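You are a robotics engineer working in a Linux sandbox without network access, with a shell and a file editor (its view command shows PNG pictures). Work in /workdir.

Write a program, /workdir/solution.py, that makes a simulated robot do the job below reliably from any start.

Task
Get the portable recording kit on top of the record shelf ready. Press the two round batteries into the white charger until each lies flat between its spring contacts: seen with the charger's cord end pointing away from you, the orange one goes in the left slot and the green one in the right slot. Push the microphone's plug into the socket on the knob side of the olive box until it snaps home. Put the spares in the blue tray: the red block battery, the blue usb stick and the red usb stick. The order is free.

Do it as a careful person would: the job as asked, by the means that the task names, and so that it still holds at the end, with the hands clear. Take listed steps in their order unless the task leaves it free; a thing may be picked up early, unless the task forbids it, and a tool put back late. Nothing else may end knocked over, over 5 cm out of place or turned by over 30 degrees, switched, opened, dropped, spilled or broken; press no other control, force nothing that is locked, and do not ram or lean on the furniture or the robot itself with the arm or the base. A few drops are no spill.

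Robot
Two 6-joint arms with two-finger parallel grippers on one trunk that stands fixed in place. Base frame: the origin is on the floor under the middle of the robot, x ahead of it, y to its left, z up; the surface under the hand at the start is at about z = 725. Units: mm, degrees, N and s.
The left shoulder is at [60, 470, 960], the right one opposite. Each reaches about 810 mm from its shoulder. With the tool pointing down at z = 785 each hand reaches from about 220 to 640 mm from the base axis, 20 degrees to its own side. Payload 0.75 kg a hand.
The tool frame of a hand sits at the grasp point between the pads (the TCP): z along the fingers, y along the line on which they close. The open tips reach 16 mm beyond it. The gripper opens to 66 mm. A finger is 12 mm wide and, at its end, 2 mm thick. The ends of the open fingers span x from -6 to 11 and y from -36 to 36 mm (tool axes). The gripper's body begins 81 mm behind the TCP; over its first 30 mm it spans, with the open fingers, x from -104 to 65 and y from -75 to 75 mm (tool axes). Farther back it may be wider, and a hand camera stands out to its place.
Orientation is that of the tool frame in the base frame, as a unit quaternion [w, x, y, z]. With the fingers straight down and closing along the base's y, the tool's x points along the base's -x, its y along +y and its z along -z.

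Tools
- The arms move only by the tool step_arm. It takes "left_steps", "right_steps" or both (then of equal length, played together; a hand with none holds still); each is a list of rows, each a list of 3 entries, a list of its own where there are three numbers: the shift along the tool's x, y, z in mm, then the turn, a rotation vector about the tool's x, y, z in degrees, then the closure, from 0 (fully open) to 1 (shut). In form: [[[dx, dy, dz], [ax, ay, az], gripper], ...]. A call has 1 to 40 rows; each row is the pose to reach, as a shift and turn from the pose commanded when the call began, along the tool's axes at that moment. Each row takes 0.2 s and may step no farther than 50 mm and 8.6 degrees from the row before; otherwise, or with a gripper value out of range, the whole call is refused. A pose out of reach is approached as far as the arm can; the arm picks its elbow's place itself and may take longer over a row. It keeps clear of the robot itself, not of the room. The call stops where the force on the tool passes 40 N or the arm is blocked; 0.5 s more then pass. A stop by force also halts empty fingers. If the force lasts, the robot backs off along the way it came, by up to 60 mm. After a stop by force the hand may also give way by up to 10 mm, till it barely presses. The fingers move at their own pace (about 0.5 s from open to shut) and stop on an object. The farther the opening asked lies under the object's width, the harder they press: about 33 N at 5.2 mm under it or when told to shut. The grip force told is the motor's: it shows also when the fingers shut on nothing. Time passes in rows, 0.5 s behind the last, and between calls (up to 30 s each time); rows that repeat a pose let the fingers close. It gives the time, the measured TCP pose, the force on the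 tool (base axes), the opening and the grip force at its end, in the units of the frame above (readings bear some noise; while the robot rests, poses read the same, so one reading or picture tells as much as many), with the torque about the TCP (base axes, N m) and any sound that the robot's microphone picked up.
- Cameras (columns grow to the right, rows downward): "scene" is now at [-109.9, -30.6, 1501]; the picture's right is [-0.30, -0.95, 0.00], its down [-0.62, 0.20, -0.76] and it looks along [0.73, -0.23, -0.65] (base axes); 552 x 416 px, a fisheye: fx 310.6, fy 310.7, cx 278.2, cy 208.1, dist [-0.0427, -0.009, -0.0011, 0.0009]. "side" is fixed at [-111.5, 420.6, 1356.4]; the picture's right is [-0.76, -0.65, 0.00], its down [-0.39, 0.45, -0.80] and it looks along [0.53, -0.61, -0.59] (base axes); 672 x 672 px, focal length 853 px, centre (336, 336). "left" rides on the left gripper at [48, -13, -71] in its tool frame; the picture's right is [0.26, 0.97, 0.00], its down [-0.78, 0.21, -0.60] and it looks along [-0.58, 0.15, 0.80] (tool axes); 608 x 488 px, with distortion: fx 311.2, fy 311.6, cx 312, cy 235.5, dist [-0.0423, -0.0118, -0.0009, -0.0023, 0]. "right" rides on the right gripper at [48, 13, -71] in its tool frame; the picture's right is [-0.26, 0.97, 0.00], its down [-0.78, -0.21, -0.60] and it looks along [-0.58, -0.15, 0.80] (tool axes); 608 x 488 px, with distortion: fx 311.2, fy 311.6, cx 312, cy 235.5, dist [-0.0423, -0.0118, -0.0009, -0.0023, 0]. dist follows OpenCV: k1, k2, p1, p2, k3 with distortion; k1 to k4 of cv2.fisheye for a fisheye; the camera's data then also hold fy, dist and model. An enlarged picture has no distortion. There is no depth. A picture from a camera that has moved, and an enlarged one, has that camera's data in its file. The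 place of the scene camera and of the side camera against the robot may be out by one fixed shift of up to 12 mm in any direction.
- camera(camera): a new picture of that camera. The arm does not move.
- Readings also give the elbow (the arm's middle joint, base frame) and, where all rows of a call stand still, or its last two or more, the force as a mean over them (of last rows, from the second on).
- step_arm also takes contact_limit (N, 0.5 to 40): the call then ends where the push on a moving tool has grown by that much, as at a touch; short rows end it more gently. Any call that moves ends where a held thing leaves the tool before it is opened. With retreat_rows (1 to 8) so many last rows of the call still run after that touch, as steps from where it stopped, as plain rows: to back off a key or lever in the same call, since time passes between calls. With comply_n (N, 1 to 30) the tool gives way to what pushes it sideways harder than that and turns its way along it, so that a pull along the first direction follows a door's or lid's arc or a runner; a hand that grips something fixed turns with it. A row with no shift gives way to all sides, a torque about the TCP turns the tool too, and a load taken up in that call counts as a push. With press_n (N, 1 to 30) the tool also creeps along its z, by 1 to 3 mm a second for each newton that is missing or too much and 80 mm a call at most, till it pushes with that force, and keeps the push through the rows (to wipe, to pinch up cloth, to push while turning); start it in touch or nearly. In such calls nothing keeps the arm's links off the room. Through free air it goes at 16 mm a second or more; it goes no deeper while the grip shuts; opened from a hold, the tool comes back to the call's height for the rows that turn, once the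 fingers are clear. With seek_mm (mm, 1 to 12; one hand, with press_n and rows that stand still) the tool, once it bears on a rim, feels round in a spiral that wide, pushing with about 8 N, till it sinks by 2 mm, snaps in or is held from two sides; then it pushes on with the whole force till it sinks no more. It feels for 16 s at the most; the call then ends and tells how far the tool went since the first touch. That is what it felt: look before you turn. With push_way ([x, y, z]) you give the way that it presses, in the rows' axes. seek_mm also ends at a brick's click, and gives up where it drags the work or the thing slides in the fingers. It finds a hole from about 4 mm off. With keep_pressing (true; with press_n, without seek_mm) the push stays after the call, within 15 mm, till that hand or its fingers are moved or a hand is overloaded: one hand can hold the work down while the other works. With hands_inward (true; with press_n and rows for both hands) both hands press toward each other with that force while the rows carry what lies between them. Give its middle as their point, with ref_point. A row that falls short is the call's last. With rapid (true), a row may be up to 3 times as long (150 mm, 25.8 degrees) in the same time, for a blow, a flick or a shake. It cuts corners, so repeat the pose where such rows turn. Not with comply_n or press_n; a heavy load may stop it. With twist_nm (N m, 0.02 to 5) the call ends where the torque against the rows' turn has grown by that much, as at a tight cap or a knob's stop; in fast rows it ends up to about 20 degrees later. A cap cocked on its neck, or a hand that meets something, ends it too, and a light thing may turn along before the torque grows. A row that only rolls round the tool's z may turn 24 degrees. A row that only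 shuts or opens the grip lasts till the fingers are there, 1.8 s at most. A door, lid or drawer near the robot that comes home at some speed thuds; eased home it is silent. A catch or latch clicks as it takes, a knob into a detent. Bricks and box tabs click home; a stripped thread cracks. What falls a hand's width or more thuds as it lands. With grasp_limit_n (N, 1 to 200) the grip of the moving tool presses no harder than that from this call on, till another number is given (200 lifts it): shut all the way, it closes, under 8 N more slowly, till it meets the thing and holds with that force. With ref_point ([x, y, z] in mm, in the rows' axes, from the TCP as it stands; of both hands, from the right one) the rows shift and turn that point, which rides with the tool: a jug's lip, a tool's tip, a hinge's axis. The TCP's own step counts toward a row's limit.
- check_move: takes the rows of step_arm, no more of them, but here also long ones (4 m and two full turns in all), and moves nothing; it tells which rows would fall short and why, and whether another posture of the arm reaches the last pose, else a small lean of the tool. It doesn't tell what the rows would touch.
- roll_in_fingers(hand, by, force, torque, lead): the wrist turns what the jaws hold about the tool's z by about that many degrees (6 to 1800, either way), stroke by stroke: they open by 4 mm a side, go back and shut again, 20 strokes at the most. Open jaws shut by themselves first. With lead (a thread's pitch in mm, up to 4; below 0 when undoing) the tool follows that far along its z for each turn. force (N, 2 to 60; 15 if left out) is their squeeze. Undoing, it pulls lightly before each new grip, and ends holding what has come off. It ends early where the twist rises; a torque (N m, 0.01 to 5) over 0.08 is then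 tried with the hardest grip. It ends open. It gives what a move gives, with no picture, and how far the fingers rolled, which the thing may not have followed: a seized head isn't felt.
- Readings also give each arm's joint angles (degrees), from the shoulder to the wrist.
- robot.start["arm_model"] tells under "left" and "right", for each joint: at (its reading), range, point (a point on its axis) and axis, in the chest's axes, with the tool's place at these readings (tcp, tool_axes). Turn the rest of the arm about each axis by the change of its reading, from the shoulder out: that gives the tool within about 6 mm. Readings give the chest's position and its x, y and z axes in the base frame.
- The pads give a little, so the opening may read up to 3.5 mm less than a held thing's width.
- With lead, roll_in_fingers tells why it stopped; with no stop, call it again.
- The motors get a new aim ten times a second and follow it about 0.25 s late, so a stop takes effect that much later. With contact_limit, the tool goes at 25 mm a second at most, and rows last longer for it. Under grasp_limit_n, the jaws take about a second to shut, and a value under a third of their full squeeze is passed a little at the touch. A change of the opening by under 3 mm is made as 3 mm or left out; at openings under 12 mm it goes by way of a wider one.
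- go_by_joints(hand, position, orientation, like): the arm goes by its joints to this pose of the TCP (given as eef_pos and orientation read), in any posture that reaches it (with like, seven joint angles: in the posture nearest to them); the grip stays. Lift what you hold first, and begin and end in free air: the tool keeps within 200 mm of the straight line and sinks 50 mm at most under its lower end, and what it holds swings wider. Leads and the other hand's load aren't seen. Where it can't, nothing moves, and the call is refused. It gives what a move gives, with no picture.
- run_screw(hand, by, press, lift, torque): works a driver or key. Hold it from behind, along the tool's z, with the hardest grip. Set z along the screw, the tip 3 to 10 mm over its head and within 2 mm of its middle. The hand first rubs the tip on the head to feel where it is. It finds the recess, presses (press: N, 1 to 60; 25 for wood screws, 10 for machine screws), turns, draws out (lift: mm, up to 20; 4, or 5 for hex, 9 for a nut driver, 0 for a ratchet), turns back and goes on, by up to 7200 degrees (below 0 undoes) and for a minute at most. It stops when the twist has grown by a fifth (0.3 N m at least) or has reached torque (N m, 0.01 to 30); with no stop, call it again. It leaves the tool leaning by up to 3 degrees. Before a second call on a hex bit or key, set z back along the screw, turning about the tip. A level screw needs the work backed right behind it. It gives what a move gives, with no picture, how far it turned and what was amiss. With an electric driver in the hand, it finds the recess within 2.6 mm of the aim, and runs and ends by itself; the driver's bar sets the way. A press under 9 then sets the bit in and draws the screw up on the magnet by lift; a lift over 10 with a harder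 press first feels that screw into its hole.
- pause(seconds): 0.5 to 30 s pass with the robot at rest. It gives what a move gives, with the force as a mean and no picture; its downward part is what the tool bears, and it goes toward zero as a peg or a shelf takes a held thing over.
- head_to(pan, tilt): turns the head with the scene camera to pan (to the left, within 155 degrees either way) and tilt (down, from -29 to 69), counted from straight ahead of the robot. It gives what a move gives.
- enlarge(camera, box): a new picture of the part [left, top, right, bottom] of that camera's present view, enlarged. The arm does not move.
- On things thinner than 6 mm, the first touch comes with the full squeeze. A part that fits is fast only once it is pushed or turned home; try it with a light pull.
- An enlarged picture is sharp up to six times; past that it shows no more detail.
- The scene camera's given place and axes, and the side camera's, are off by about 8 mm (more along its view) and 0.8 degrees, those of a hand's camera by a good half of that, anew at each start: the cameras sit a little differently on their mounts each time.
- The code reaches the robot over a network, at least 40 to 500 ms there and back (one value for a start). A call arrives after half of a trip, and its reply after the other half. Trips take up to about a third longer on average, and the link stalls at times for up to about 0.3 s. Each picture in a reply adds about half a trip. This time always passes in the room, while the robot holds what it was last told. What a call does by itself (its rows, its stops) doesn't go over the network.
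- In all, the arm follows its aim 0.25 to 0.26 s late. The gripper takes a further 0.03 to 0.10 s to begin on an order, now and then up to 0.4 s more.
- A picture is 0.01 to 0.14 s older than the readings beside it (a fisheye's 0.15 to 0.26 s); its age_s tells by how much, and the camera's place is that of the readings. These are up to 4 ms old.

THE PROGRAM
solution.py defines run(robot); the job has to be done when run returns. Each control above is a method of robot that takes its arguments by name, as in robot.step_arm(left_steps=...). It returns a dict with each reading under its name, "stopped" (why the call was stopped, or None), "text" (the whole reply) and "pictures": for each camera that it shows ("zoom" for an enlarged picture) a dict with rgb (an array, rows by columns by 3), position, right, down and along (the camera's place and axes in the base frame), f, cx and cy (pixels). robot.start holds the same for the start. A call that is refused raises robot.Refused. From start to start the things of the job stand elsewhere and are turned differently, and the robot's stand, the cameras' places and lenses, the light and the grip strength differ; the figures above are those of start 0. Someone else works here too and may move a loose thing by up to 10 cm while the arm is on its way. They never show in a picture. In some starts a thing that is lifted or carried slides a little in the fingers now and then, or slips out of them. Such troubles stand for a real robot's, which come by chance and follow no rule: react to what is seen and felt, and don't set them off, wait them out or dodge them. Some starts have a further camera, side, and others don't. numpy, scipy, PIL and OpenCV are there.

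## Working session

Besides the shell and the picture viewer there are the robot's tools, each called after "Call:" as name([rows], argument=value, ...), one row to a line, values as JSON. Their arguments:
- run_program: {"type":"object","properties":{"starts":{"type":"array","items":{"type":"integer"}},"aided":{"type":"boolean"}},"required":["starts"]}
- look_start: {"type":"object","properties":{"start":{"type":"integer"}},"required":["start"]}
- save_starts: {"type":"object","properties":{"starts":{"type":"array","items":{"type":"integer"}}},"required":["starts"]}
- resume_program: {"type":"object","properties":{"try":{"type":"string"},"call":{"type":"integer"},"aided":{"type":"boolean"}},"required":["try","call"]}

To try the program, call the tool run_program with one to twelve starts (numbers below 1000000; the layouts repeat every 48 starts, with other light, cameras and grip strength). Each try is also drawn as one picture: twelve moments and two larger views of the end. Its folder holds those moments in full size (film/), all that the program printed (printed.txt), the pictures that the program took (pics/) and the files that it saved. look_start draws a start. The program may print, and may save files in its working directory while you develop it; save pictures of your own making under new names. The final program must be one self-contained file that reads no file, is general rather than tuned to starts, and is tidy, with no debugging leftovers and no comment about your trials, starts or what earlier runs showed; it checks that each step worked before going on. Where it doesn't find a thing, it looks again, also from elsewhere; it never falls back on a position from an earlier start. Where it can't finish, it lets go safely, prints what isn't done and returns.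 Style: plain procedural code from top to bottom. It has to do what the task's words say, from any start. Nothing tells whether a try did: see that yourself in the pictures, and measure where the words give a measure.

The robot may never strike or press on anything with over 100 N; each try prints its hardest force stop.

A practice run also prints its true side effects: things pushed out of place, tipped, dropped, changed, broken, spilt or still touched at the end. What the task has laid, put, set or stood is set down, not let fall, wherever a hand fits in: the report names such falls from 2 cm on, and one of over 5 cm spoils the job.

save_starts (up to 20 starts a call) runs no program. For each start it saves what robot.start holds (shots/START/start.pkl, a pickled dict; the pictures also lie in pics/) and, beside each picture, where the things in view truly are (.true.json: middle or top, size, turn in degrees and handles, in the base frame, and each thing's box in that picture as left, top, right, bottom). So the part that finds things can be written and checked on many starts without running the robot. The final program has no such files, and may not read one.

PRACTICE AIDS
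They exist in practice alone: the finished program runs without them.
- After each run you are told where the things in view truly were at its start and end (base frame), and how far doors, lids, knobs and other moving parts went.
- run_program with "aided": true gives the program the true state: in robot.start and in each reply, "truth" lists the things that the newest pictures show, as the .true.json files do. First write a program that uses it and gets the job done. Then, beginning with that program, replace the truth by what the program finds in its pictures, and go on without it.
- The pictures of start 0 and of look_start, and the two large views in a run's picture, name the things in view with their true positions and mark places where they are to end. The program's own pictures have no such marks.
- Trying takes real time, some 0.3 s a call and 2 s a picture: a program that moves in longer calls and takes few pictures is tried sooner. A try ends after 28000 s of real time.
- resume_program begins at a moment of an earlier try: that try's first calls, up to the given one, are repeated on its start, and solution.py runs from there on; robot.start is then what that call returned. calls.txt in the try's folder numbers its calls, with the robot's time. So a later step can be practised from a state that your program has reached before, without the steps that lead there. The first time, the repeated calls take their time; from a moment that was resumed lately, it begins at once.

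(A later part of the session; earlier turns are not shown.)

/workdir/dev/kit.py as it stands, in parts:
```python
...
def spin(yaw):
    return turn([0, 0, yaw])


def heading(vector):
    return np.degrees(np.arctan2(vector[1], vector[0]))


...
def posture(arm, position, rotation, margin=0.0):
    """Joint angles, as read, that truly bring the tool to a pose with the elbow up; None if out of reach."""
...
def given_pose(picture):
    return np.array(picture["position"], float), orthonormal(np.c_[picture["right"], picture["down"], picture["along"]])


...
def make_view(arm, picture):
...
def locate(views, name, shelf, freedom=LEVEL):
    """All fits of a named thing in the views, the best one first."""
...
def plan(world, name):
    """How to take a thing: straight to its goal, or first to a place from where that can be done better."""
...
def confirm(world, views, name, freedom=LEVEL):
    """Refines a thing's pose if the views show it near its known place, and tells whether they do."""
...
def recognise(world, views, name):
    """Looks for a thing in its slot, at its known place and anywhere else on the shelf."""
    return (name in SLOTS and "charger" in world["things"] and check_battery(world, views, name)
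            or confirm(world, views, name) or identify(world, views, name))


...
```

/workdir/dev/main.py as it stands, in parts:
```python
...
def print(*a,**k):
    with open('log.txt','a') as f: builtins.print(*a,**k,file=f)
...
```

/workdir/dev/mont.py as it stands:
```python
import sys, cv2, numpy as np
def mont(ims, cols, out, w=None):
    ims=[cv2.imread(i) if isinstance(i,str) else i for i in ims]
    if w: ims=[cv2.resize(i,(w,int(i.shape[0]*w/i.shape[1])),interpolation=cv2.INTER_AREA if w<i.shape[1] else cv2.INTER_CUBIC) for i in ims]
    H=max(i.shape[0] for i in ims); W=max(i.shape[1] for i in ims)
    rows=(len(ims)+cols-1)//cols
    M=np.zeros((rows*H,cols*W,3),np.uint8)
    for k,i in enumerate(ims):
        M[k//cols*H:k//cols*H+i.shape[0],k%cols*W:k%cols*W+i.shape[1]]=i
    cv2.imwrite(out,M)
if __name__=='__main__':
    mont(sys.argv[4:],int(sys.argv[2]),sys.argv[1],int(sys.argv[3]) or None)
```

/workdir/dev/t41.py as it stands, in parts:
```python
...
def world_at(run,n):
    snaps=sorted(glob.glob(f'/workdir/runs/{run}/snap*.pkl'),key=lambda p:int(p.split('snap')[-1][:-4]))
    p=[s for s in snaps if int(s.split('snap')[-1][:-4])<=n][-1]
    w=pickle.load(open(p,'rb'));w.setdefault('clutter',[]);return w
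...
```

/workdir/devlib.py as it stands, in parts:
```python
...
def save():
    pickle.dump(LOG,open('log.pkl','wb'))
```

```bash
cd /workdir && cat src/e_see.py
```

```text
# ---------------------------------------------------------------- shapes

def slab(x0, x1, y0, y1, z0, z1):
    return np.array([[x, y, z] for x in (x0, x1) for y in (y0, y1) for z in (z0, z1)], float)


def rounded(length, width, radius, *heights):
    """Corner points of an upright prism whose outline is a rectangle with round corners."""
    angles = np.radians((np.arange(4)[:, None] * 90 + [1, 30, 60, 89]).ravel())
    way = np.c_[np.cos(angles), np.sin(angles)]
    rim = np.sign(way) * [length / 2 - radius, width / 2 - radius] + radius * way
    return np.concatenate([np.insert(rim, 2, height, axis=1) for height in heights])


def rod(x0, x1, radius, sides=16):
    angles = 2 * np.pi * np.arange(sides) / sides
    return np.array([[x, radius * np.sin(angle), radius * np.cos(angle)] for x in (x0, x1) for angle in angles])


def finger(gap, side):
    """Corner points of a finger's tapered end and of its root, in the tool frame."""
    tip, waist = slab(-0.5, 9.5, 0, 2, 16, 16), slab(-19, 17.5, 5.5, 21.5, -34, -34)
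    root = np.r_[waist, slab(-23, 25, 6.5, 25, -41, -41), slab(-23, 31, 7.5, 28, -66, -50)]
    return [(points + [0, gap / 2, 0]) * [1, side, 1] for points in (np.r_[tip, waist], root)]


def model(name, size, seed, parts):
    """A kind of thing: its size, how to spot it (cue, height, least width) and its convex parts (cue, points)."""
    return dict(name=name, size=np.array(size, float), seed=seed, parts=parts)


def round_battery(colour):
    return [model(colour + " battery", (50, 14, 14), (colour, 0, 5),
                  [(colour, ("sleeve", -24.8, 12.5, 7.1)), ("grey", ("sleeve", 12.5, 23, 7.1))])]


def plain_box(name, colour, sizes):
    return [model(name, (x, y, z), (colour, z / 2 - 1, 5), [(colour, rounded(x, y, 2, -z / 2, z / 2))])
            for x, y, z in sizes]


def charger_tops():
    """The charger's upper faces. Its x points to the cord end."""
    faces = [(33.5, 54.5, -35.3, 35.3, 14.5), (-55.3, -20, -35.3, 35.3, 11.5), (-20, 33.5, -10.2, 10.2, 7.5),
             (-20, 33.5, 26.8, 35.4, 7.5), (-20, 33.5, -35.4, -26.8, 7.5)]
    display = slab(-46.2, -31.2, -26, 26, 11.5, 11.5)
    return [("lighter", slab(*face, face[-1])) for face in faces] + [("darker", display)]


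# Each thing's own frame has x along its length and z up; a thing that can lie in several ways has several models.
MODELS = {
    "orange battery": round_battery("orange"),
    "green battery": round_battery("green"),
    "blue usb stick": plain_box("blue usb stick", "royal", [(41.5, 17.5, 8), (41.5, 8, 17.5)]),
    "red usb stick": plain_box("red usb stick", "red", [(41.5, 17.5, 8), (41.5, 8, 17.5)]),
    "block battery": plain_box("block battery", "red", [(26, 17.5, 45), (45, 26, 17.5), (45, 17.5, 26)]),
    "tray": [model("tray", (130, 85, 14), ("blue", 4, 30), [("cool", rounded(129.5, 84.5, 6, -7, 7))])],
    "charger": [model("charger", (116, 76, 29), ("white", 10, 30), charger_tops())],
    "box": [model("box", (178, 124, 52), ("olive", 26, 50), [("olive", rounded(176, 122, 3, 26.5, 21))])],
    "plug": [model("plug", (36, 12, 12), ("black", 0, 7), [("grey", rod(-18, 17, 5.9)), ("grey", rod(20, 43.5, 2.8))])],
}
SOCKET_MODEL = model("socket", (2, 12, 12), None, [("darker", rod(0, 0, 3)), ("lighter", rod(0, 1.8, 5.9, 6))])

# A colour is where all of its margins are positive; warm, yellow and light are measured against the wood.
COLOURS = {
    "orange": lambda warm, yellow, light: (warm - 0.2, yellow - warm + 0.05),
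    "red": lambda warm, yellow, light: (warm - 0.5 * yellow - 0.24, warm - yellow - 0.1),
    "green": lambda warm, yellow, light: (-warm - 0.45, yellow + 0.3),
    "blue": lambda warm, yellow, light: (-warm - 0.6 * yellow - 0.56, -yellow - 0.4, light - 0.15),
    "royal": lambda warm, yellow, light: (0.6 * warm - yellow - 0.42, -warm - 0.22, light - 0.2),
    "cool": lambda warm, yellow, light: (-warm - 0.6 * yellow - 0.3,),
    "bare": lambda warm, yellow, light: (0.13 - np.abs(warm), 0.25 - np.abs(yellow), light - 0.35),
    "olive": lambda warm, yellow, light: (-warm - 0.14, warm + 0.5, yellow + 0.26, (light - 0.36) / 2),
    "grey": lambda warm, yellow, light: (-warm - 0.6 * yellow - 0.2, warm + 0.42, -yellow - 0.12),
    "white": lambda warm, yellow, light: (-yellow - 0.24, warm + 0.42, yellow + 0.58, light - 0.6),
    "black": lambda warm, yellow, light: (-warm - 0.6 * yellow - 0.2, warm + 0.42, -yellow - 0.12, 0.55 - light),
}


def cue_image(view, cue):
    """How well each pixel fits a cue: from -1 to 1 for a colour, else a measure of its brightness."""
    if cue not in view:
        if cue in COLOURS:
            view[cue] = np.clip(np.min(COLOURS[cue](*chroma(view)), axis=0) / 0.08, -1, 1).astype(np.float32)
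        else:
            level = 5 * np.log(view["rgb"][..., 2].astype(np.float32) + 10)
            view[cue] = cv2.GaussianBlur(level if cue == "lighter" else -level, (0, 0), 0.6)
    return view[cue]


def in_sight(view):
    """Mask of the pixels that the fingers leave free."""
    if "free" not in view:
        hidden = np.zeros(view["rgb"].shape[:2], np.uint8)
        for points in finger(view["gap"], 1) + finger(view["gap"], -1):
            local = (points @ view["tool"].T + view["tcp"] - view["place"]) @ view["axes"]
            local[:, 2] = np.maximum(local[:, 2], 3)
            pixels = to_pixels(view, rim_points(view, local @ view["axes"].T + view["place"], 2)[0])
            cv2.fillPoly(hidden, [np.clip(pixels, -9000, 9000).astype(np.int32)], 1)
        margin = 2 * int(view["focal"][0] / 100) + 1
        view["free"] = 1 - cv2.dilate(hidden, np.ones((margin, margin), np.uint8)).astype(np.float32)
    return view["free"]


def rim_points(view, points, spacing, ordered=False):
    """Evenly spaced points round the outline of a convex part, as a view sees it, and their directions."""
    local = (points - view["place"]) @ view["axes"]
    flat = (local[:, :2] / np.maximum(local[:, 2:], 1)).astype(np.float32)
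    if not ordered:
        points = points[cv2.convexHull(flat, returnPoints=False).ravel()]
    elif cv2.contourArea(flat, True) < 0:
        points = points[::-1]
    sides = np.roll(points, -1, axis=0) - points
    lengths = np.linalg.norm(sides, axis=1) + 1e-9
    ends = np.cumsum(lengths)
    marks = np.arange(spacing / 2, ends[-1], spacing)
    side = np.searchsorted(ends, marks)
    way = sides[side] / lengths[side, None]
    return points[side] + way * (marks - ends[side] + lengths[side])[:, None], way


def part_outline(view, thing, shape, spacing):
    """Outline of one part of a thing. A sleeve shows only its side that faces the camera, and no ends."""
    if isinstance(shape, tuple):
        _, x0, x1, radius = shape
        _, y, z = (view["place"] - thing["position"]) @ thing["rotation"]
        angles = np.arctan2(z, y) + np.linspace(-1, 1, 9) * np.arccos(min(radius / np.hypot(y, z), 1))
        arc = radius * np.c_[np.cos(angles), np.sin(angles)]
        shape = np.r_[np.insert(arc, 0, x0, axis=1), np.insert(arc[::-1], 0, x1, axis=1)]
        return rim_points(view, shape @ thing["rotation"].T + thing["position"], spacing, ordered=True)
    return rim_points(view, shape @ thing["rotation"].T + thing["position"], spacing)


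# ---------------------------------------------------------------- finding things

def edges_near(views, thing, reach):
    """Looks across a thing's outline for its edges, within `reach` mm.

    For each outline point in sight: the point, its outward normal, how far out the edge lies, and its strength.
    """
    found = [np.zeros((0, 9))]
    for view, (cue, shape) in product(views, thing["parts"]):
        points, way = part_outline(view, thing, shape, np.clip(thing["size"].max() / 40, 1, 3))
        pixels = to_pixels(view, points)
        normals = unit(np.cross(way, points - view["place"]))
        outward = to_pixels(view, points + normals) - pixels
        ahead = unit(points - view["place"]) @ view["axes"][:, 2] > 0.58
        seen = ahead & (sample(in_sight(view), pixels[None])[0] > 0.99)
        if thing["name"] == "tray":                    # only its rim shows well; its outer walls lie in shadow
            seen &= points[:, 2] > thing["position"][2] + 5
        if seen.sum() < 3:
            continue
        points, normals, pixels, outward = points[seen], normals[seen], pixels[seen], outward[seen]
        step = max(reach / 10, 0.5 / np.median(np.linalg.norm(outward, axis=1)))
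        count = max(int(reach / step), 2)
        track = pixels[:, None] + outward[:, None] * (np.arange(-count - 4, count + 5) * step)[:, None]
        profile, free = sample(cue_image(view, cue), track), sample(in_sight(view), track) > 0.99
        kernel = np.array([[1, 2, 3, 3, 0, -3, -3, -2, -1]], np.float32) / 18
        strength = cv2.filter2D(profile, -1, kernel) * cv2.erode(free.astype(np.uint8), np.ones((1, 9), np.uint8))
        strength = strength[:, 3:-3]
        nearness = 1 - 0.4 * np.linspace(-1, 1, 2 * count + 3) ** 2
        best = (np.minimum(strength, 1 + 0.1 * strength) * nearness)[:, 1:-1].argmax(1) + 1
        around = np.take_along_axis(strength, best[:, None] + [-1, 0, 1], 1)
        offsets = (best - count - 1 + np.clip(peak_offset(*around.T), -1, 1)) * step
        found.append(np.c_[points, normals, offsets, np.clip(around[:, 1] * 2, 0, 1), np.full(len(points), step)])
    return np.concatenate(found)


# How freely a fit may shift and turn a thing: hardly at all, as it rests level, on another thing, or tilted.
STEADY = (0.15, 0.15, 0.01, 0.01, 0.01, 0.15)
LEVEL = (30, 30, 0.01, 0.01, 0.01, 40)
LOOSE = (30, 30, 6, 1, 10, 40)
ASKEW = (10, 10, 10, 0.01, 20, 20)


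def fit(views, thing, reaches=(5, 2.5, 1.5), freedom=LEVEL, frame=np.eye(3)):
    """The thing, shifted and turned until its outline lies on the edges in the views, with the fit's score."""
    thing, spread, total = dict(thing), np.array(freedom, float), np.zeros(6)
    for reach in reaches:
        edges = edges_near(views, thing, reach)
        points, normals, offsets, strength, step = edges[:, :3], edges[:, 3:6], *edges[:, 6:].T
        rows = np.c_[normals @ frame, np.radians(np.cross(points - thing["position"], normals)) @ frame]
        change = np.zeros(6)
        for tolerance in (reach, reach / 2, reach / 4, reach / 5):
            weight = strength ** 2 / (1 + ((offsets - rows @ change) / np.maximum(tolerance, step)) ** 2) ** 2
            weight = weight / (1 + 4 * step) ** 2
            change = np.linalg.solve(rows.T * weight @ rows + np.diag(spread ** -2),
                                     rows.T @ (weight * offsets) - total / spread ** 2)
        total += change
        thing["position"] = thing["position"] + frame @ change[:3]
        thing["rotation"] = turn(frame @ change[3:]) @ thing["rotation"]
    agree = (np.abs(offsets - rows @ change) < 0.7 + step) & (strength > 0.3)
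    thing["score"] = agree.sum() / (len(agree) + 10)
    # How far the place could still be off, given the edges that were found.
    known = rows[agree].T @ rows[agree] + np.diag(spread ** -2)
    thing["doubt"] = np.sqrt(np.trace(np.linalg.inv(known)[:3, :3]))
    return thing


def top_view(views, cue, height):
    """Mask, on a 2 mm grid at a height, of the places that most views show in a colour."""
    grid = np.stack(np.broadcast_arrays(MAP_CORNER[0] + np.arange(0, MAP_SIZE[0], 2)[None, :],
                                        MAP_CORNER[1] + np.arange(0, MAP_SIZE[1], 2)[:, None], height), -1)
    votes = np.zeros(grid.shape[:2])
    for view in views:
        rays = unit(grid - view["place"])
        pixels = to_pixels(view, grid)
        weight = (rays @ view["axes"][:, 2] > 0.58) * np.maximum(-rays[..., 2] - 0.4, 0) ** 2
        votes += weight * sample(in_sight(view), pixels) * sample(cue_image(view, cue), pixels)
    return (votes > 0).astype(np.uint8)


def spot(views, kind, shelf):
    """Rough poses at which the views may show a thing of some kind."""
    cue, height, width = kind["seed"]
    length, breadth, tall = kind["size"]
    mask = top_view(views, cue, shelf + tall / 2 + height)
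    if cue != "black":                                 # closing would join the plug to its cord
        mask = cv2.morphologyEx(mask, cv2.MORPH_CLOSE, np.ones((3 if width < 10 else 9,) * 2, np.uint8))
    disc = cv2.getStructuringElement(cv2.MORPH_ELLIPSE, (width // 4 * 2 + 1,) * 2)
    mask, poses = cv2.morphologyEx(mask, cv2.MORPH_OPEN, disc), []
    for contour in cv2.findContours(mask, cv2.RETR_EXTERNAL, cv2.CHAIN_APPROX_NONE)[0]:
        middle, sides, angle = cv2.minAreaRect(contour)
        sides = 2 * np.array(sides) + 2
        if 0.5 * length < sides.max() < 1.4 * length + tall and 0.4 * breadth < sides.min() < 1.4 * breadth + tall:
            angle += 90 * (sides[1] > sides[0])
            turns = (0, 45, 90, 135) if tall > length else (0, 180) if len(kind["parts"]) > 1 else (0,)
            position = np.r_[MAP_CORNER + 2 * np.array(middle), shelf + tall / 2]
            poses += [(position, spin(angle + more)) for more in turns]
    return poses


def locate(views, name, shelf, freedom=LEVEL):
    """All fits of a named thing in the views, the best one first."""
    fits = []
    for kind in MODELS[name]:
        for position, rotation in spot(views, kind, shelf):
            fits.append(fit(best_views(views, position), dict(kind, position=position, rotation=rotation),
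                            (12, 9, 6, 4, 2.5, 1.5), freedom, rotation))
    return sorted(fits, key=lambda thing: -thing["score"])


def plug_likeness(views, plug):
    """From 0 to 1: a plug that is fitted rightly has wood to both sides, and its pin shows as a thin bright streak."""
    def strip(view, image, along, across):
        points = np.stack(np.broadcast_arrays(along[:, None], across, 0), -1) @ plug["rotation"].T + plug["position"]
        return np.median(sample(image * in_sight(view), to_pixels(view, points)).max(1))

    pin, body, marks = np.arange(21, 40, 2), np.arange(-12, 13, 3), []
    for view in best_views(views, plug["position"]):
        level = view["rgb"][..., 2] * (cue_image(view, "grey") > 0)
        dull = max(strip(view, level, body, [0]), strip(view, level, pin, [-8, 8]))
        marks.append(np.log((strip(view, level, pin, np.linspace(-4, 4, 17)) + 10) / (dull + 10)))
        marks.append(min(strip(view, cue_image(view, "bare") > 0, body, [aside]) for aside in (-12, 12)))
    return np.clip(marks, 0, 1).mean()


def best_views(views, position):
    return sorted(views, key=lambda view: -sight(view, position))[:4]


def sight(view, position):
    """How good a view of a place is: near, from above and not hidden."""
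    ray = position - view["place"]
    around = to_pixels(view, position + slab(-25, 25, -25, 25, 0, 0))
    free = sample(in_sight(view), around[None]).mean() * (unit(ray) @ view["axes"][:, 2] > 0.65)
    return free ** 2 * unit(ray)[2] ** 2 / np.linalg.norm(ray)
```

```bash
cd /workdir/dev && cat data.py show.py hook.py && cat > t47.py <<'EOF'
from t41 import *
np.set_printoptions(precision=0,suppress=True)
for d in sorted(glob.glob('/workdir/runs/0[45]*_start*')):
    s=sorted(glob.glob(d+'/snap*.pkl'),key=lambda p:int(p.split('snap')[-1][:-4]))
    if not s: continue
    w=pickle.load(open(s[0],'rb'))
    if 'clutter' not in w: continue
    odd=[(b[0][:2],b[2][:2]) for b in w['clutter'] if abs(b[0][1]-w['things']['charger']['position'][1])<300] if 'charger' in w['things'] else '?'
    print(d[-11:],len(w['clutter']),odd)
EOF
python3 t47.py
```

```text
from show import *
import glob
def run_views(run):
    """views of a run, all placed with the final calibration"""
    V=pickle.load(open(f'/workdir/runs/{run}/views.pkl','rb'))
    snaps=sorted(glob.glob(f'/workdir/runs/{run}/snap*.pkl'),key=lambda p:int(p.split('snap')[-1][:-4]))
    w=pickle.load(open(snaps[0],'rb'));arms={a['name']:a for a in w['arms']}
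    out=[]
    for v in V:
        f=fresh(v);f['arm']=arms[v['arm']['name']];f['wood']=f['arm']['wood'];place_view(f);f.update(n=v['n'],truth=v['truth'],load=v['load']);out.append(f)
    return w,out
RUNS=['037_start5','037_start9','037_start14','041_start10','041_start25','041_start26','041_start34']
import sys,pickle
sys.path.insert(0,'/workdir/dev')
from kit import *
from scipy.optimize import least_squares
from mont import mont
np.set_printoptions(precision=2,suppress=True,linewidth=200)
def fresh(v): return {k:v[k] for k in ('rgb','gap','lens','focal','centre','q','tcp','tool','place','axes','arm','tag','wood') if k in v}
def draw(v,things=(),gamma=.7,mask=True,s=1):
    im=np.clip(255*(v['rgb'][...,::-1]/255.)**gamma,0,255).astype(np.uint8)
    im=cv2.resize(im,None,fx=s,fy=s,interpolation=cv2.INTER_CUBIC)
    if mask:
        cs=cv2.findContours((in_sight(v)<.5).astype(np.uint8),cv2.RETR_LIST,cv2.CHAIN_APPROX_NONE)[0]
        cv2.drawContours(im,[c*s for c in cs],-1,(0,0,255),1)
    for t in things:
        for cue,shape in t['parts']:
            P=part_outline(v,t,shape,1.5)[0]
            P=P[unit(P-v['place'])@v['axes'][:,2]>.58]
            for p in (to_pixels(v,P)+.5)*s-.5:
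                if abs(p).max()<5000: cv2.circle(im,(int(p[0]*8),int(p[1]*8)),4,(255,0,255),-1,cv2.LINE_AA,3)
    return im
def true_of(tr,name):
    pick=lambda k:[t for t in tr if k in t['name']]
    if name in('orange battery','green battery'): return pick('rechargeable')
    return pick({'blue usb stick':'usb','red usb stick':'usb','tray':'tray','charger':'battery charger','box':'olive','plug':'microphone plug'}.get(name,name))
def err(t,tr):
    L=true_of(tr,t['name'])
    if not L: return None
    T=min(L,key=lambda a:np.linalg.norm(a['centre']-t['position']))
    off={'blue usb stick':90,'red usb stick':90,'plug':90,'charger':90}.get(t['name'],0)
    per=360 if t['name'] in('orange battery','green battery','plug','charger') else 180
    return np.r_[t['position']-T['centre'],wrap(heading(t['rotation'][:,0])-T['yaw']-off,per)]
import pickle, numpy as np, traceback
np.set_printoptions(precision=2,suppress=True,linewidth=200)
class Spy:
    def __init__(s,robot):
        s.r=robot;s.start=robot.start;s.Refused=robot.Refused;s.log=[]
    def __getattr__(s,n):
        f=getattr(s.r,n)
        def g(**k):
            r=f(**k);s.log.append((n,k,r));return r
        return g
KEEP=('rgb','gap','lens','focal','centre','q','tcp','tool','place','axes','tag')
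def slim(v):
    d={k:v[k] for k in KEEP if k in v}; d['arm']=slimarm(v['arm']); return d
def slimarm(a): return {k:v for k,v in a.items() if k not in('robot','view','reply','world')}
def dump(name,o): pickle.dump(o,open(name,'wb'))

def load_arms(robot,saved):
    from kit import take_readings
    arms=[]
    for a in saved:
        a=dict(a);a['robot']=robot;take_readings(a,robot.start);arms.append(a)
    return arms
def save_state(arms,extra=None,name='state.pkl'):
    dump(name,([slimarm(a) for a in arms],extra))
def truth(reply,name):
    return [t for t in reply.get('truth',[]) if name in t['name']]
048_start51 10 []
048_start52 12 []
048_start53 9 []
048_start54 11 []
048_start55 12 []
048_start56 9 []
048_start57 9 []
048_start58 11 []
049_start51 10 []
049_start54 15 []
049_start56 9 []
049_start58 12 []
049_start59 11 []
049_start60 14 []
049_start61 15 []
049_start62 15 []
055_start56 9 []
055_start59 11 []
055_start62 15 []
055_start70 10 []
055_start75 11 []
055_start81 11 []
055_start83 12 []
057_start39 12 [(array([ 492., -226.]), array([11., 63.])), (array([ 513., -242.]), array([10., 75.]))]
```

```bash
cd /workdir && grep -h "BRING plug" runs/04[5-9]*/log.txt runs/05*/log.txt | awk '{print $6,$7,$8,$9,$10,$11}' | sort | uniq -c | sort -k3,3 | head -60; cd dev && cat > t46.py <<'EOF'
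from t41 import *
np.set_printoptions(precision=1,suppress=True)
w=world_at('057_start39',222)
w['clutter']=[b for b in w['clutter'] if not -300<b[0][1]<0]
def desc(p):
    if not p: return None
    R=p['rotation'];return '%s c%.0f y%.0f l%.0f g%.0f %s'%(p['arm']['name'][0],p['cost'],heading(np.cross(R[:,1],UP)),-np.degrees(np.arcsin(R[2,0])),p['gap'],'' if p.get('relay') is None else 'RELAY '+str(p['relay'][1][:2].round())+str(round(heading(p['relay'][2][:,0]))))
print(desc(plan(w,'plug')))
w['things']['box']['position']=w['things']['box']['position']+[65,3,0]
print(desc(plan(w,'plug')))
t=w['things']['plug']
for x,y in ((455,-191),(480,-200),(500,-230),(430,-260),(360,-150),(520,-300)):
  out=[]
  for h in range(0,360,30):
    t['position']=np.array([x,y,730.6]);t['rotation']=spin(h)
    p=plan(w,'plug');out.append('%d:%s'%(h,'-' if not p else '%s%.0f%s'%(p['arm']['name'][0],p['cost'],'R' if p['relay'] else '')))
  print(x,y,*out)
EOF
time python3 t46.py
```

```text
      1 r c1 y-71 l15 g26 
      1 r c1 y108 l15 g26 
      1 r c1 y109 l15 g26 
      1 r c1 y118 l15 g26 
      1 r c1 y123 l15 g26 
      1 r c1 y127 l15 g26 
      1 r c1 y131 l15 g26 
      1 r c1 y143 l15 g26 
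      1 r c1 y147 l15 g26 
      1 r c1 y78 l15 g26 
      1 r c1 y88 l15 g26 
      1 r c1 y90 l15 g26 
      2 r c1 y132 l15 g26 
      2 r c1 y179 l15 g26 
      1 r c15 y64 l25 g20 
      1 r c2 y169 l15 g26 
      2 r c2 y-180 l15 g26 
      2 r c2 y1 l15 g26 
      4 r c2 y-179 l15 g26 
      4 r c2 y180 l15 g26 
     10 r c2 y177 l15 g26 
      1 r c3 y4 l15 g26 
      2 r c3 y179 l15 g26 
      4 r c3 y-177 l15 g26 
      6 r c3 y-179 l15 g26 
      6 r c3 y177 l15 g26 
      8 r c3 y-178 l15 g26 
     10 r c3 y178 l15 g26 
      1 r c4 y11 l15 g26 
      1 r c4 y13 l15 g26 
      2 r c4 y-178 l15 g26 
      2 r c4 y-179 l15 g26 
      2 r c4 y-180 l15 g26 
      2 r c4 y179 l15 g26 
      2 r c4 y180 l15 g26 
      8 r c4 y177 l15 g26 
     12 r c4 y178 l15 g26 
      1 r c5 y-160 l15 g26 
r c3 y178 l15 g26 
r c3 y178 l15 g26 
455 -191 0:r1 30:r2 60:r1 90:r1 120:r1 150:r1 180:r3 210:r18 240:r5 270:r1 300:r1 330:r1
480 -200 0:r1 30:r1 60:r1 90:r1 120:r1 150:r1 180:r4 210:r18 240:r5 270:r1 300:r1 330:r1
500 -230 0:r1 30:r1 60:r1 90:r1 120:r1 150:r1 180:r4 210:r19 240:r4 270:r1 300:r1 330:r1
430 -260 0:r3 30:r4 60:r3 90:r1 120:r1 150:r1 180:r4 210:r19 240:r5 270:r1 300:r1 330:r1
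360 -150 0:r1 30:r3 60:r3 90:r1 120:r1 150:r1 180:r2 210:r8 240:r9 270:r3 300:r1 330:r1
520 -300 0:r1 30:r2 60:r1 90:r1 120:r6 150:r63 180:r38 210:r63 240:- 270:r25 300:r7 330:r1
real	0m15.617s
user	0m14.551s
sys	0m1.231s
```

```bash
cd /workdir && python3 - <<'EOF'
from PIL import Image
names=['173_left','176_left','194_left','197_left','199_left','201_left','204_left','212_left','223_left','226_left','229_left','239_left']
ims=[Image.open(f'runs/056_start39/pics/{n}.png').convert('RGB') for n in names]
W,H=456,366
M=Image.new('RGB',(W*4,H*3))
for i,im in enumerate(ims): M.paste(im.resize((W,H)),((i%4)*W,(i//4)*H))
M.save('/tmp/m39.png')
EOF
sed -n 145,172p runs/056_start39/calls.txt | tr '\n' ';'; cat runs/056_start39/pics/194_left.json | head -c 600
```

```text
145 291.1 s camera;146 293.5 s step_arm;147 296.1 s step_arm;148 296.2 s camera;149 298.4 s step_arm;150 299.6 s step_arm;151 300.7 s step_arm;152 301.9 s step_arm;153 303.1 s step_arm;154 304.3 s step_arm;155 305.5 s step_arm;156 306.6 s step_arm;157 307.6 s step_arm;158 308.8 s step_arm;159 309.9 s step_arm;160 311.0 s step_arm;161 313.8 s step_arm;162 314.6 s go_by_joints;163 318.6 s step_arm;164 319.8 s step_arm;165 319.9 s camera;166 323.5 s step_arm;167 323.6 s camera;168 327.2 s step_arm;169 327.3 s camera;170 330.9 s step_arm;171 331.0 s camera;172 333.4 s step_arm;{"position": [463.1, 174.5, 919.7], "right": [0.303, 0.9515, -0.0531], "down": [0.8039, -0.2252, 0.5505], "along": [0.5119, -0.2096, -0.8331], "f": 311.2, "cx": 312.0, "cy": 235.5, "fy": 311.6, "dist": [-0.0423, -0.0118, -0.0009, -0.0023, 0], "model": "radial", "age_s": 0.112}
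```

View /tmp/m39.png

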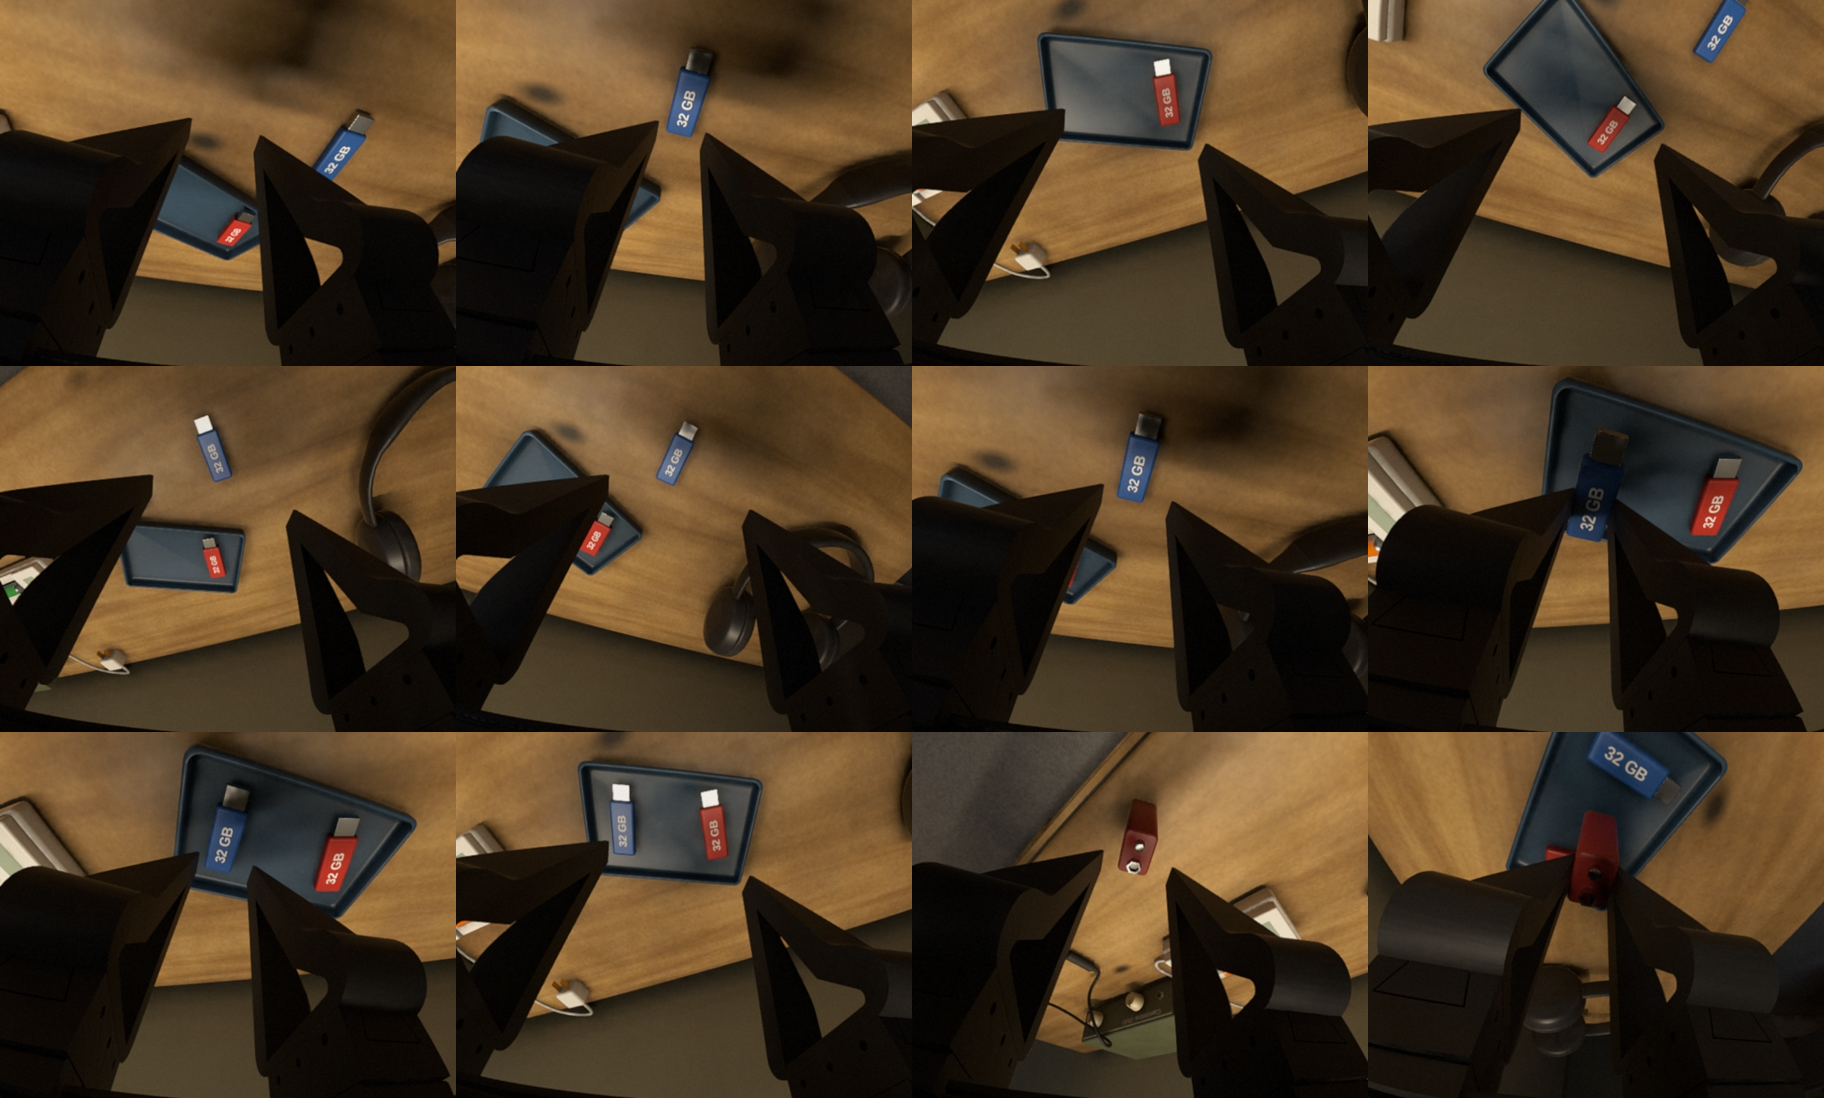

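```bash
cd /workdir && cat > solution.py <<'EOF'
import numpy as np
def run(robot):
    s=robot.start
    for k in ('t','left_eef_pos','left_wrist_force','left_moment','left_joint angles','left_finger_gap','stopped'): print(k,s.get(k))
    r=robot.camera(camera='left')
    print([ (t['name'],t.get('centre')) for t in r.get('truth',[]) if 'usb' in t['name']])
EOF
```

```text
(no output)
```

Call:
resume_program(try="runs/056_start39", call=156, aided=true)

```text
start 39: the program ran to its end; ended at 307 s after 1 calls; force stops 0; side effects: stick is still touched; picture: runs/058_start39/film.png
truly, at the start (base frame, mm): rechargeable battery middle [449.0, -181.0, 732.0], turned 93.0 degrees; first charger slot top [499.0, -57.0, 743.0], turned 90.0 degrees; rechargeable battery middle [325.0, 52.0, 732.0], turned 21.0 degrees; second charger slot top [461.0, -57.0, 743.0], turned 90.0 degrees; usb stick middle [401.0, 140.0, 729.0], turned 90.0 degrees; blue battery tray middle [503.0, 147.0, 732.0], turned -117.0 degrees; usb stick middle [621.0, 70.0, 729.0], turned 90.0 degrees; block battery middle [333.0, -38.0, 749.0], turned -57.0 degrees; microphone plug middle [408.0, -202.0, 731.0], turned 90.0 degrees; interface input socket middle [507.0, -164.0, 748.0], turned -90.0 degrees; interface gain knob middle [499.0, -200.0, 748.0], turned to 135.0 degrees (shut 0.0, open 270.0); battery charger middle [480.0, -50.0, 739.0], turned 180.0 degrees; microphone cord middle [455.0, -319.0, 750.0]; interface volume knob middle [499.0, -280.0, 752.0], turned to 135.0 degrees (shut 0.0, open 270.0); olive audio interface middle [570.0, -230.0, 751.0], turned -90.0 degrees; charger mains cord middle [592.0, -115.0, 729.0]
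truly, at the end (base frame, mm): rechargeable battery middle [499.0, -59.0, 750.0], turned -89.0 degrees; first charger slot top [499.0, -58.0, 743.0], turned 91.0 degrees; rechargeable battery middle [463.0, -60.0, 750.0], turned -89.0 degrees; second charger slot top [461.0, -59.0, 743.0], turned 91.0 degrees; usb stick middle [416.0, 223.0, 729.0], turned 88.0 degrees; blue battery tray middle [505.0, 146.0, 732.0], turned -117.0 degrees; usb stick middle [520.0, 178.0, 733.0], turned 79.0 degrees; block battery middle [333.0, -38.0, 749.0], turned -57.0 degrees; microphone plug middle [408.0, -202.0, 731.0], turned 90.0 degrees; interface input socket middle [507.0, -164.0, 748.0], turned -90.0 degrees; headphones middle [500.0, 410.0, 762.0], turned 90.0 degrees; battery charger middle [480.0, -52.0, 739.0], turned -179.0 degrees; microphone cord middle [455.0, -319.0, 750.0]; interface volume knob middle [499.0, -280.0, 752.0], turned to 135.0 degrees (shut 0.0, open 270.0); cassette tape middle [400.0, 285.0, 434.0], turned -90.0 degrees; cassette tape middle [400.0, 150.0, 434.0], turned -86.0 degrees
truly, parts that move: interface gain knob turns from 0 (shut) to 270 (open) degrees: 135 at the start, 135 to 135 on the way, 135 at the end; interface volume knob turns from 0 (shut) to 270 (open) degrees: 135 at the start, 135 to 135 on the way, 135 at the end
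t 306.6
left_eef_pos [423.4, 222.9, 750.4]
left_wrist_force [7.2, -1.0, 36.7]
left_moment [0.93, 0.72, 0.02]
left_joint angles [35.6, 32.7, 0.0, 108.7, -6.4, 27.2, 45.0]
left_finger_gap 22.2
stopped None
[('usb stick', [416.0, 223.0, 729.0]), ('usb stick', [520.0, 178.0, 733.0])]
```

```bash
cd /workdir/dev && cat > t48.py <<'EOF'
from t41 import *
import json
from PIL import Image
np.set_printoptions(precision=1,suppress=True)
def pic_view(w,run,name,gap):
    j=json.load(open(f'/workdir/runs/{run}/pics/{name}.json'));j['rgb']=np.array(Image.open(f'/workdir/runs/{run}/pics/{name}.png').convert('RGB'))
    arm=dict([a for a in w['arms'] if a['name'] in name][0],gap=gap)
    place,axes=given_pose(j);tool=axes@arm['given_mount'][1].T
    arm['q']=posture(dict(arm,offset=np.zeros(6)),place-tool@arm['given_mount'][0],tool)
    return make_view(arm,j)
if __name__=='__main__':
    w=world_at('057_start39',118)
    v1=pic_view(w,'056_start39','173_left',32);v2=pic_view(w,'056_start39','176_left',22.2)
    for v in (v1,v2): print([(t['size'],t['position'],round(t['score'],2),round(t['doubt'],2)) for t in locate([v],'blue usb stick',w['shelf'])])
    for v in (v1,v2):
        r=confirm(w,[v],'blue usb stick') or recognise(w,[v],'blue usb stick');t=w['things']['blue usb stick'];print(r,t['size'],t['position'],round(t['score'],2))
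EOF
python3 t48.py
```

```text
[(array([41.5,  8. , 17.5]), array([414.9, 223.5, 733.3]), np.float64(0.75), np.float64(0.4)), (array([41.5, 17.5,  8. ]), array([415.7, 228.3, 728.6]), np.float64(0.5), np.float64(0.34))]
[(array([41.5, 17.5,  8. ]), array([414.3, 226.4, 728.6]), np.float64(0.78), np.float64(0.29)), (array([41.5,  8. , 17.5]), array([410.1, 225.9, 733.3]), np.float64(0.29), np.float64(0.72))]
True [41.5  8.  17.5] [414.9 223.5 733.3] 0.75
True [41.5  8.  17.5] [415.  221.6 733.3] 0.46
```

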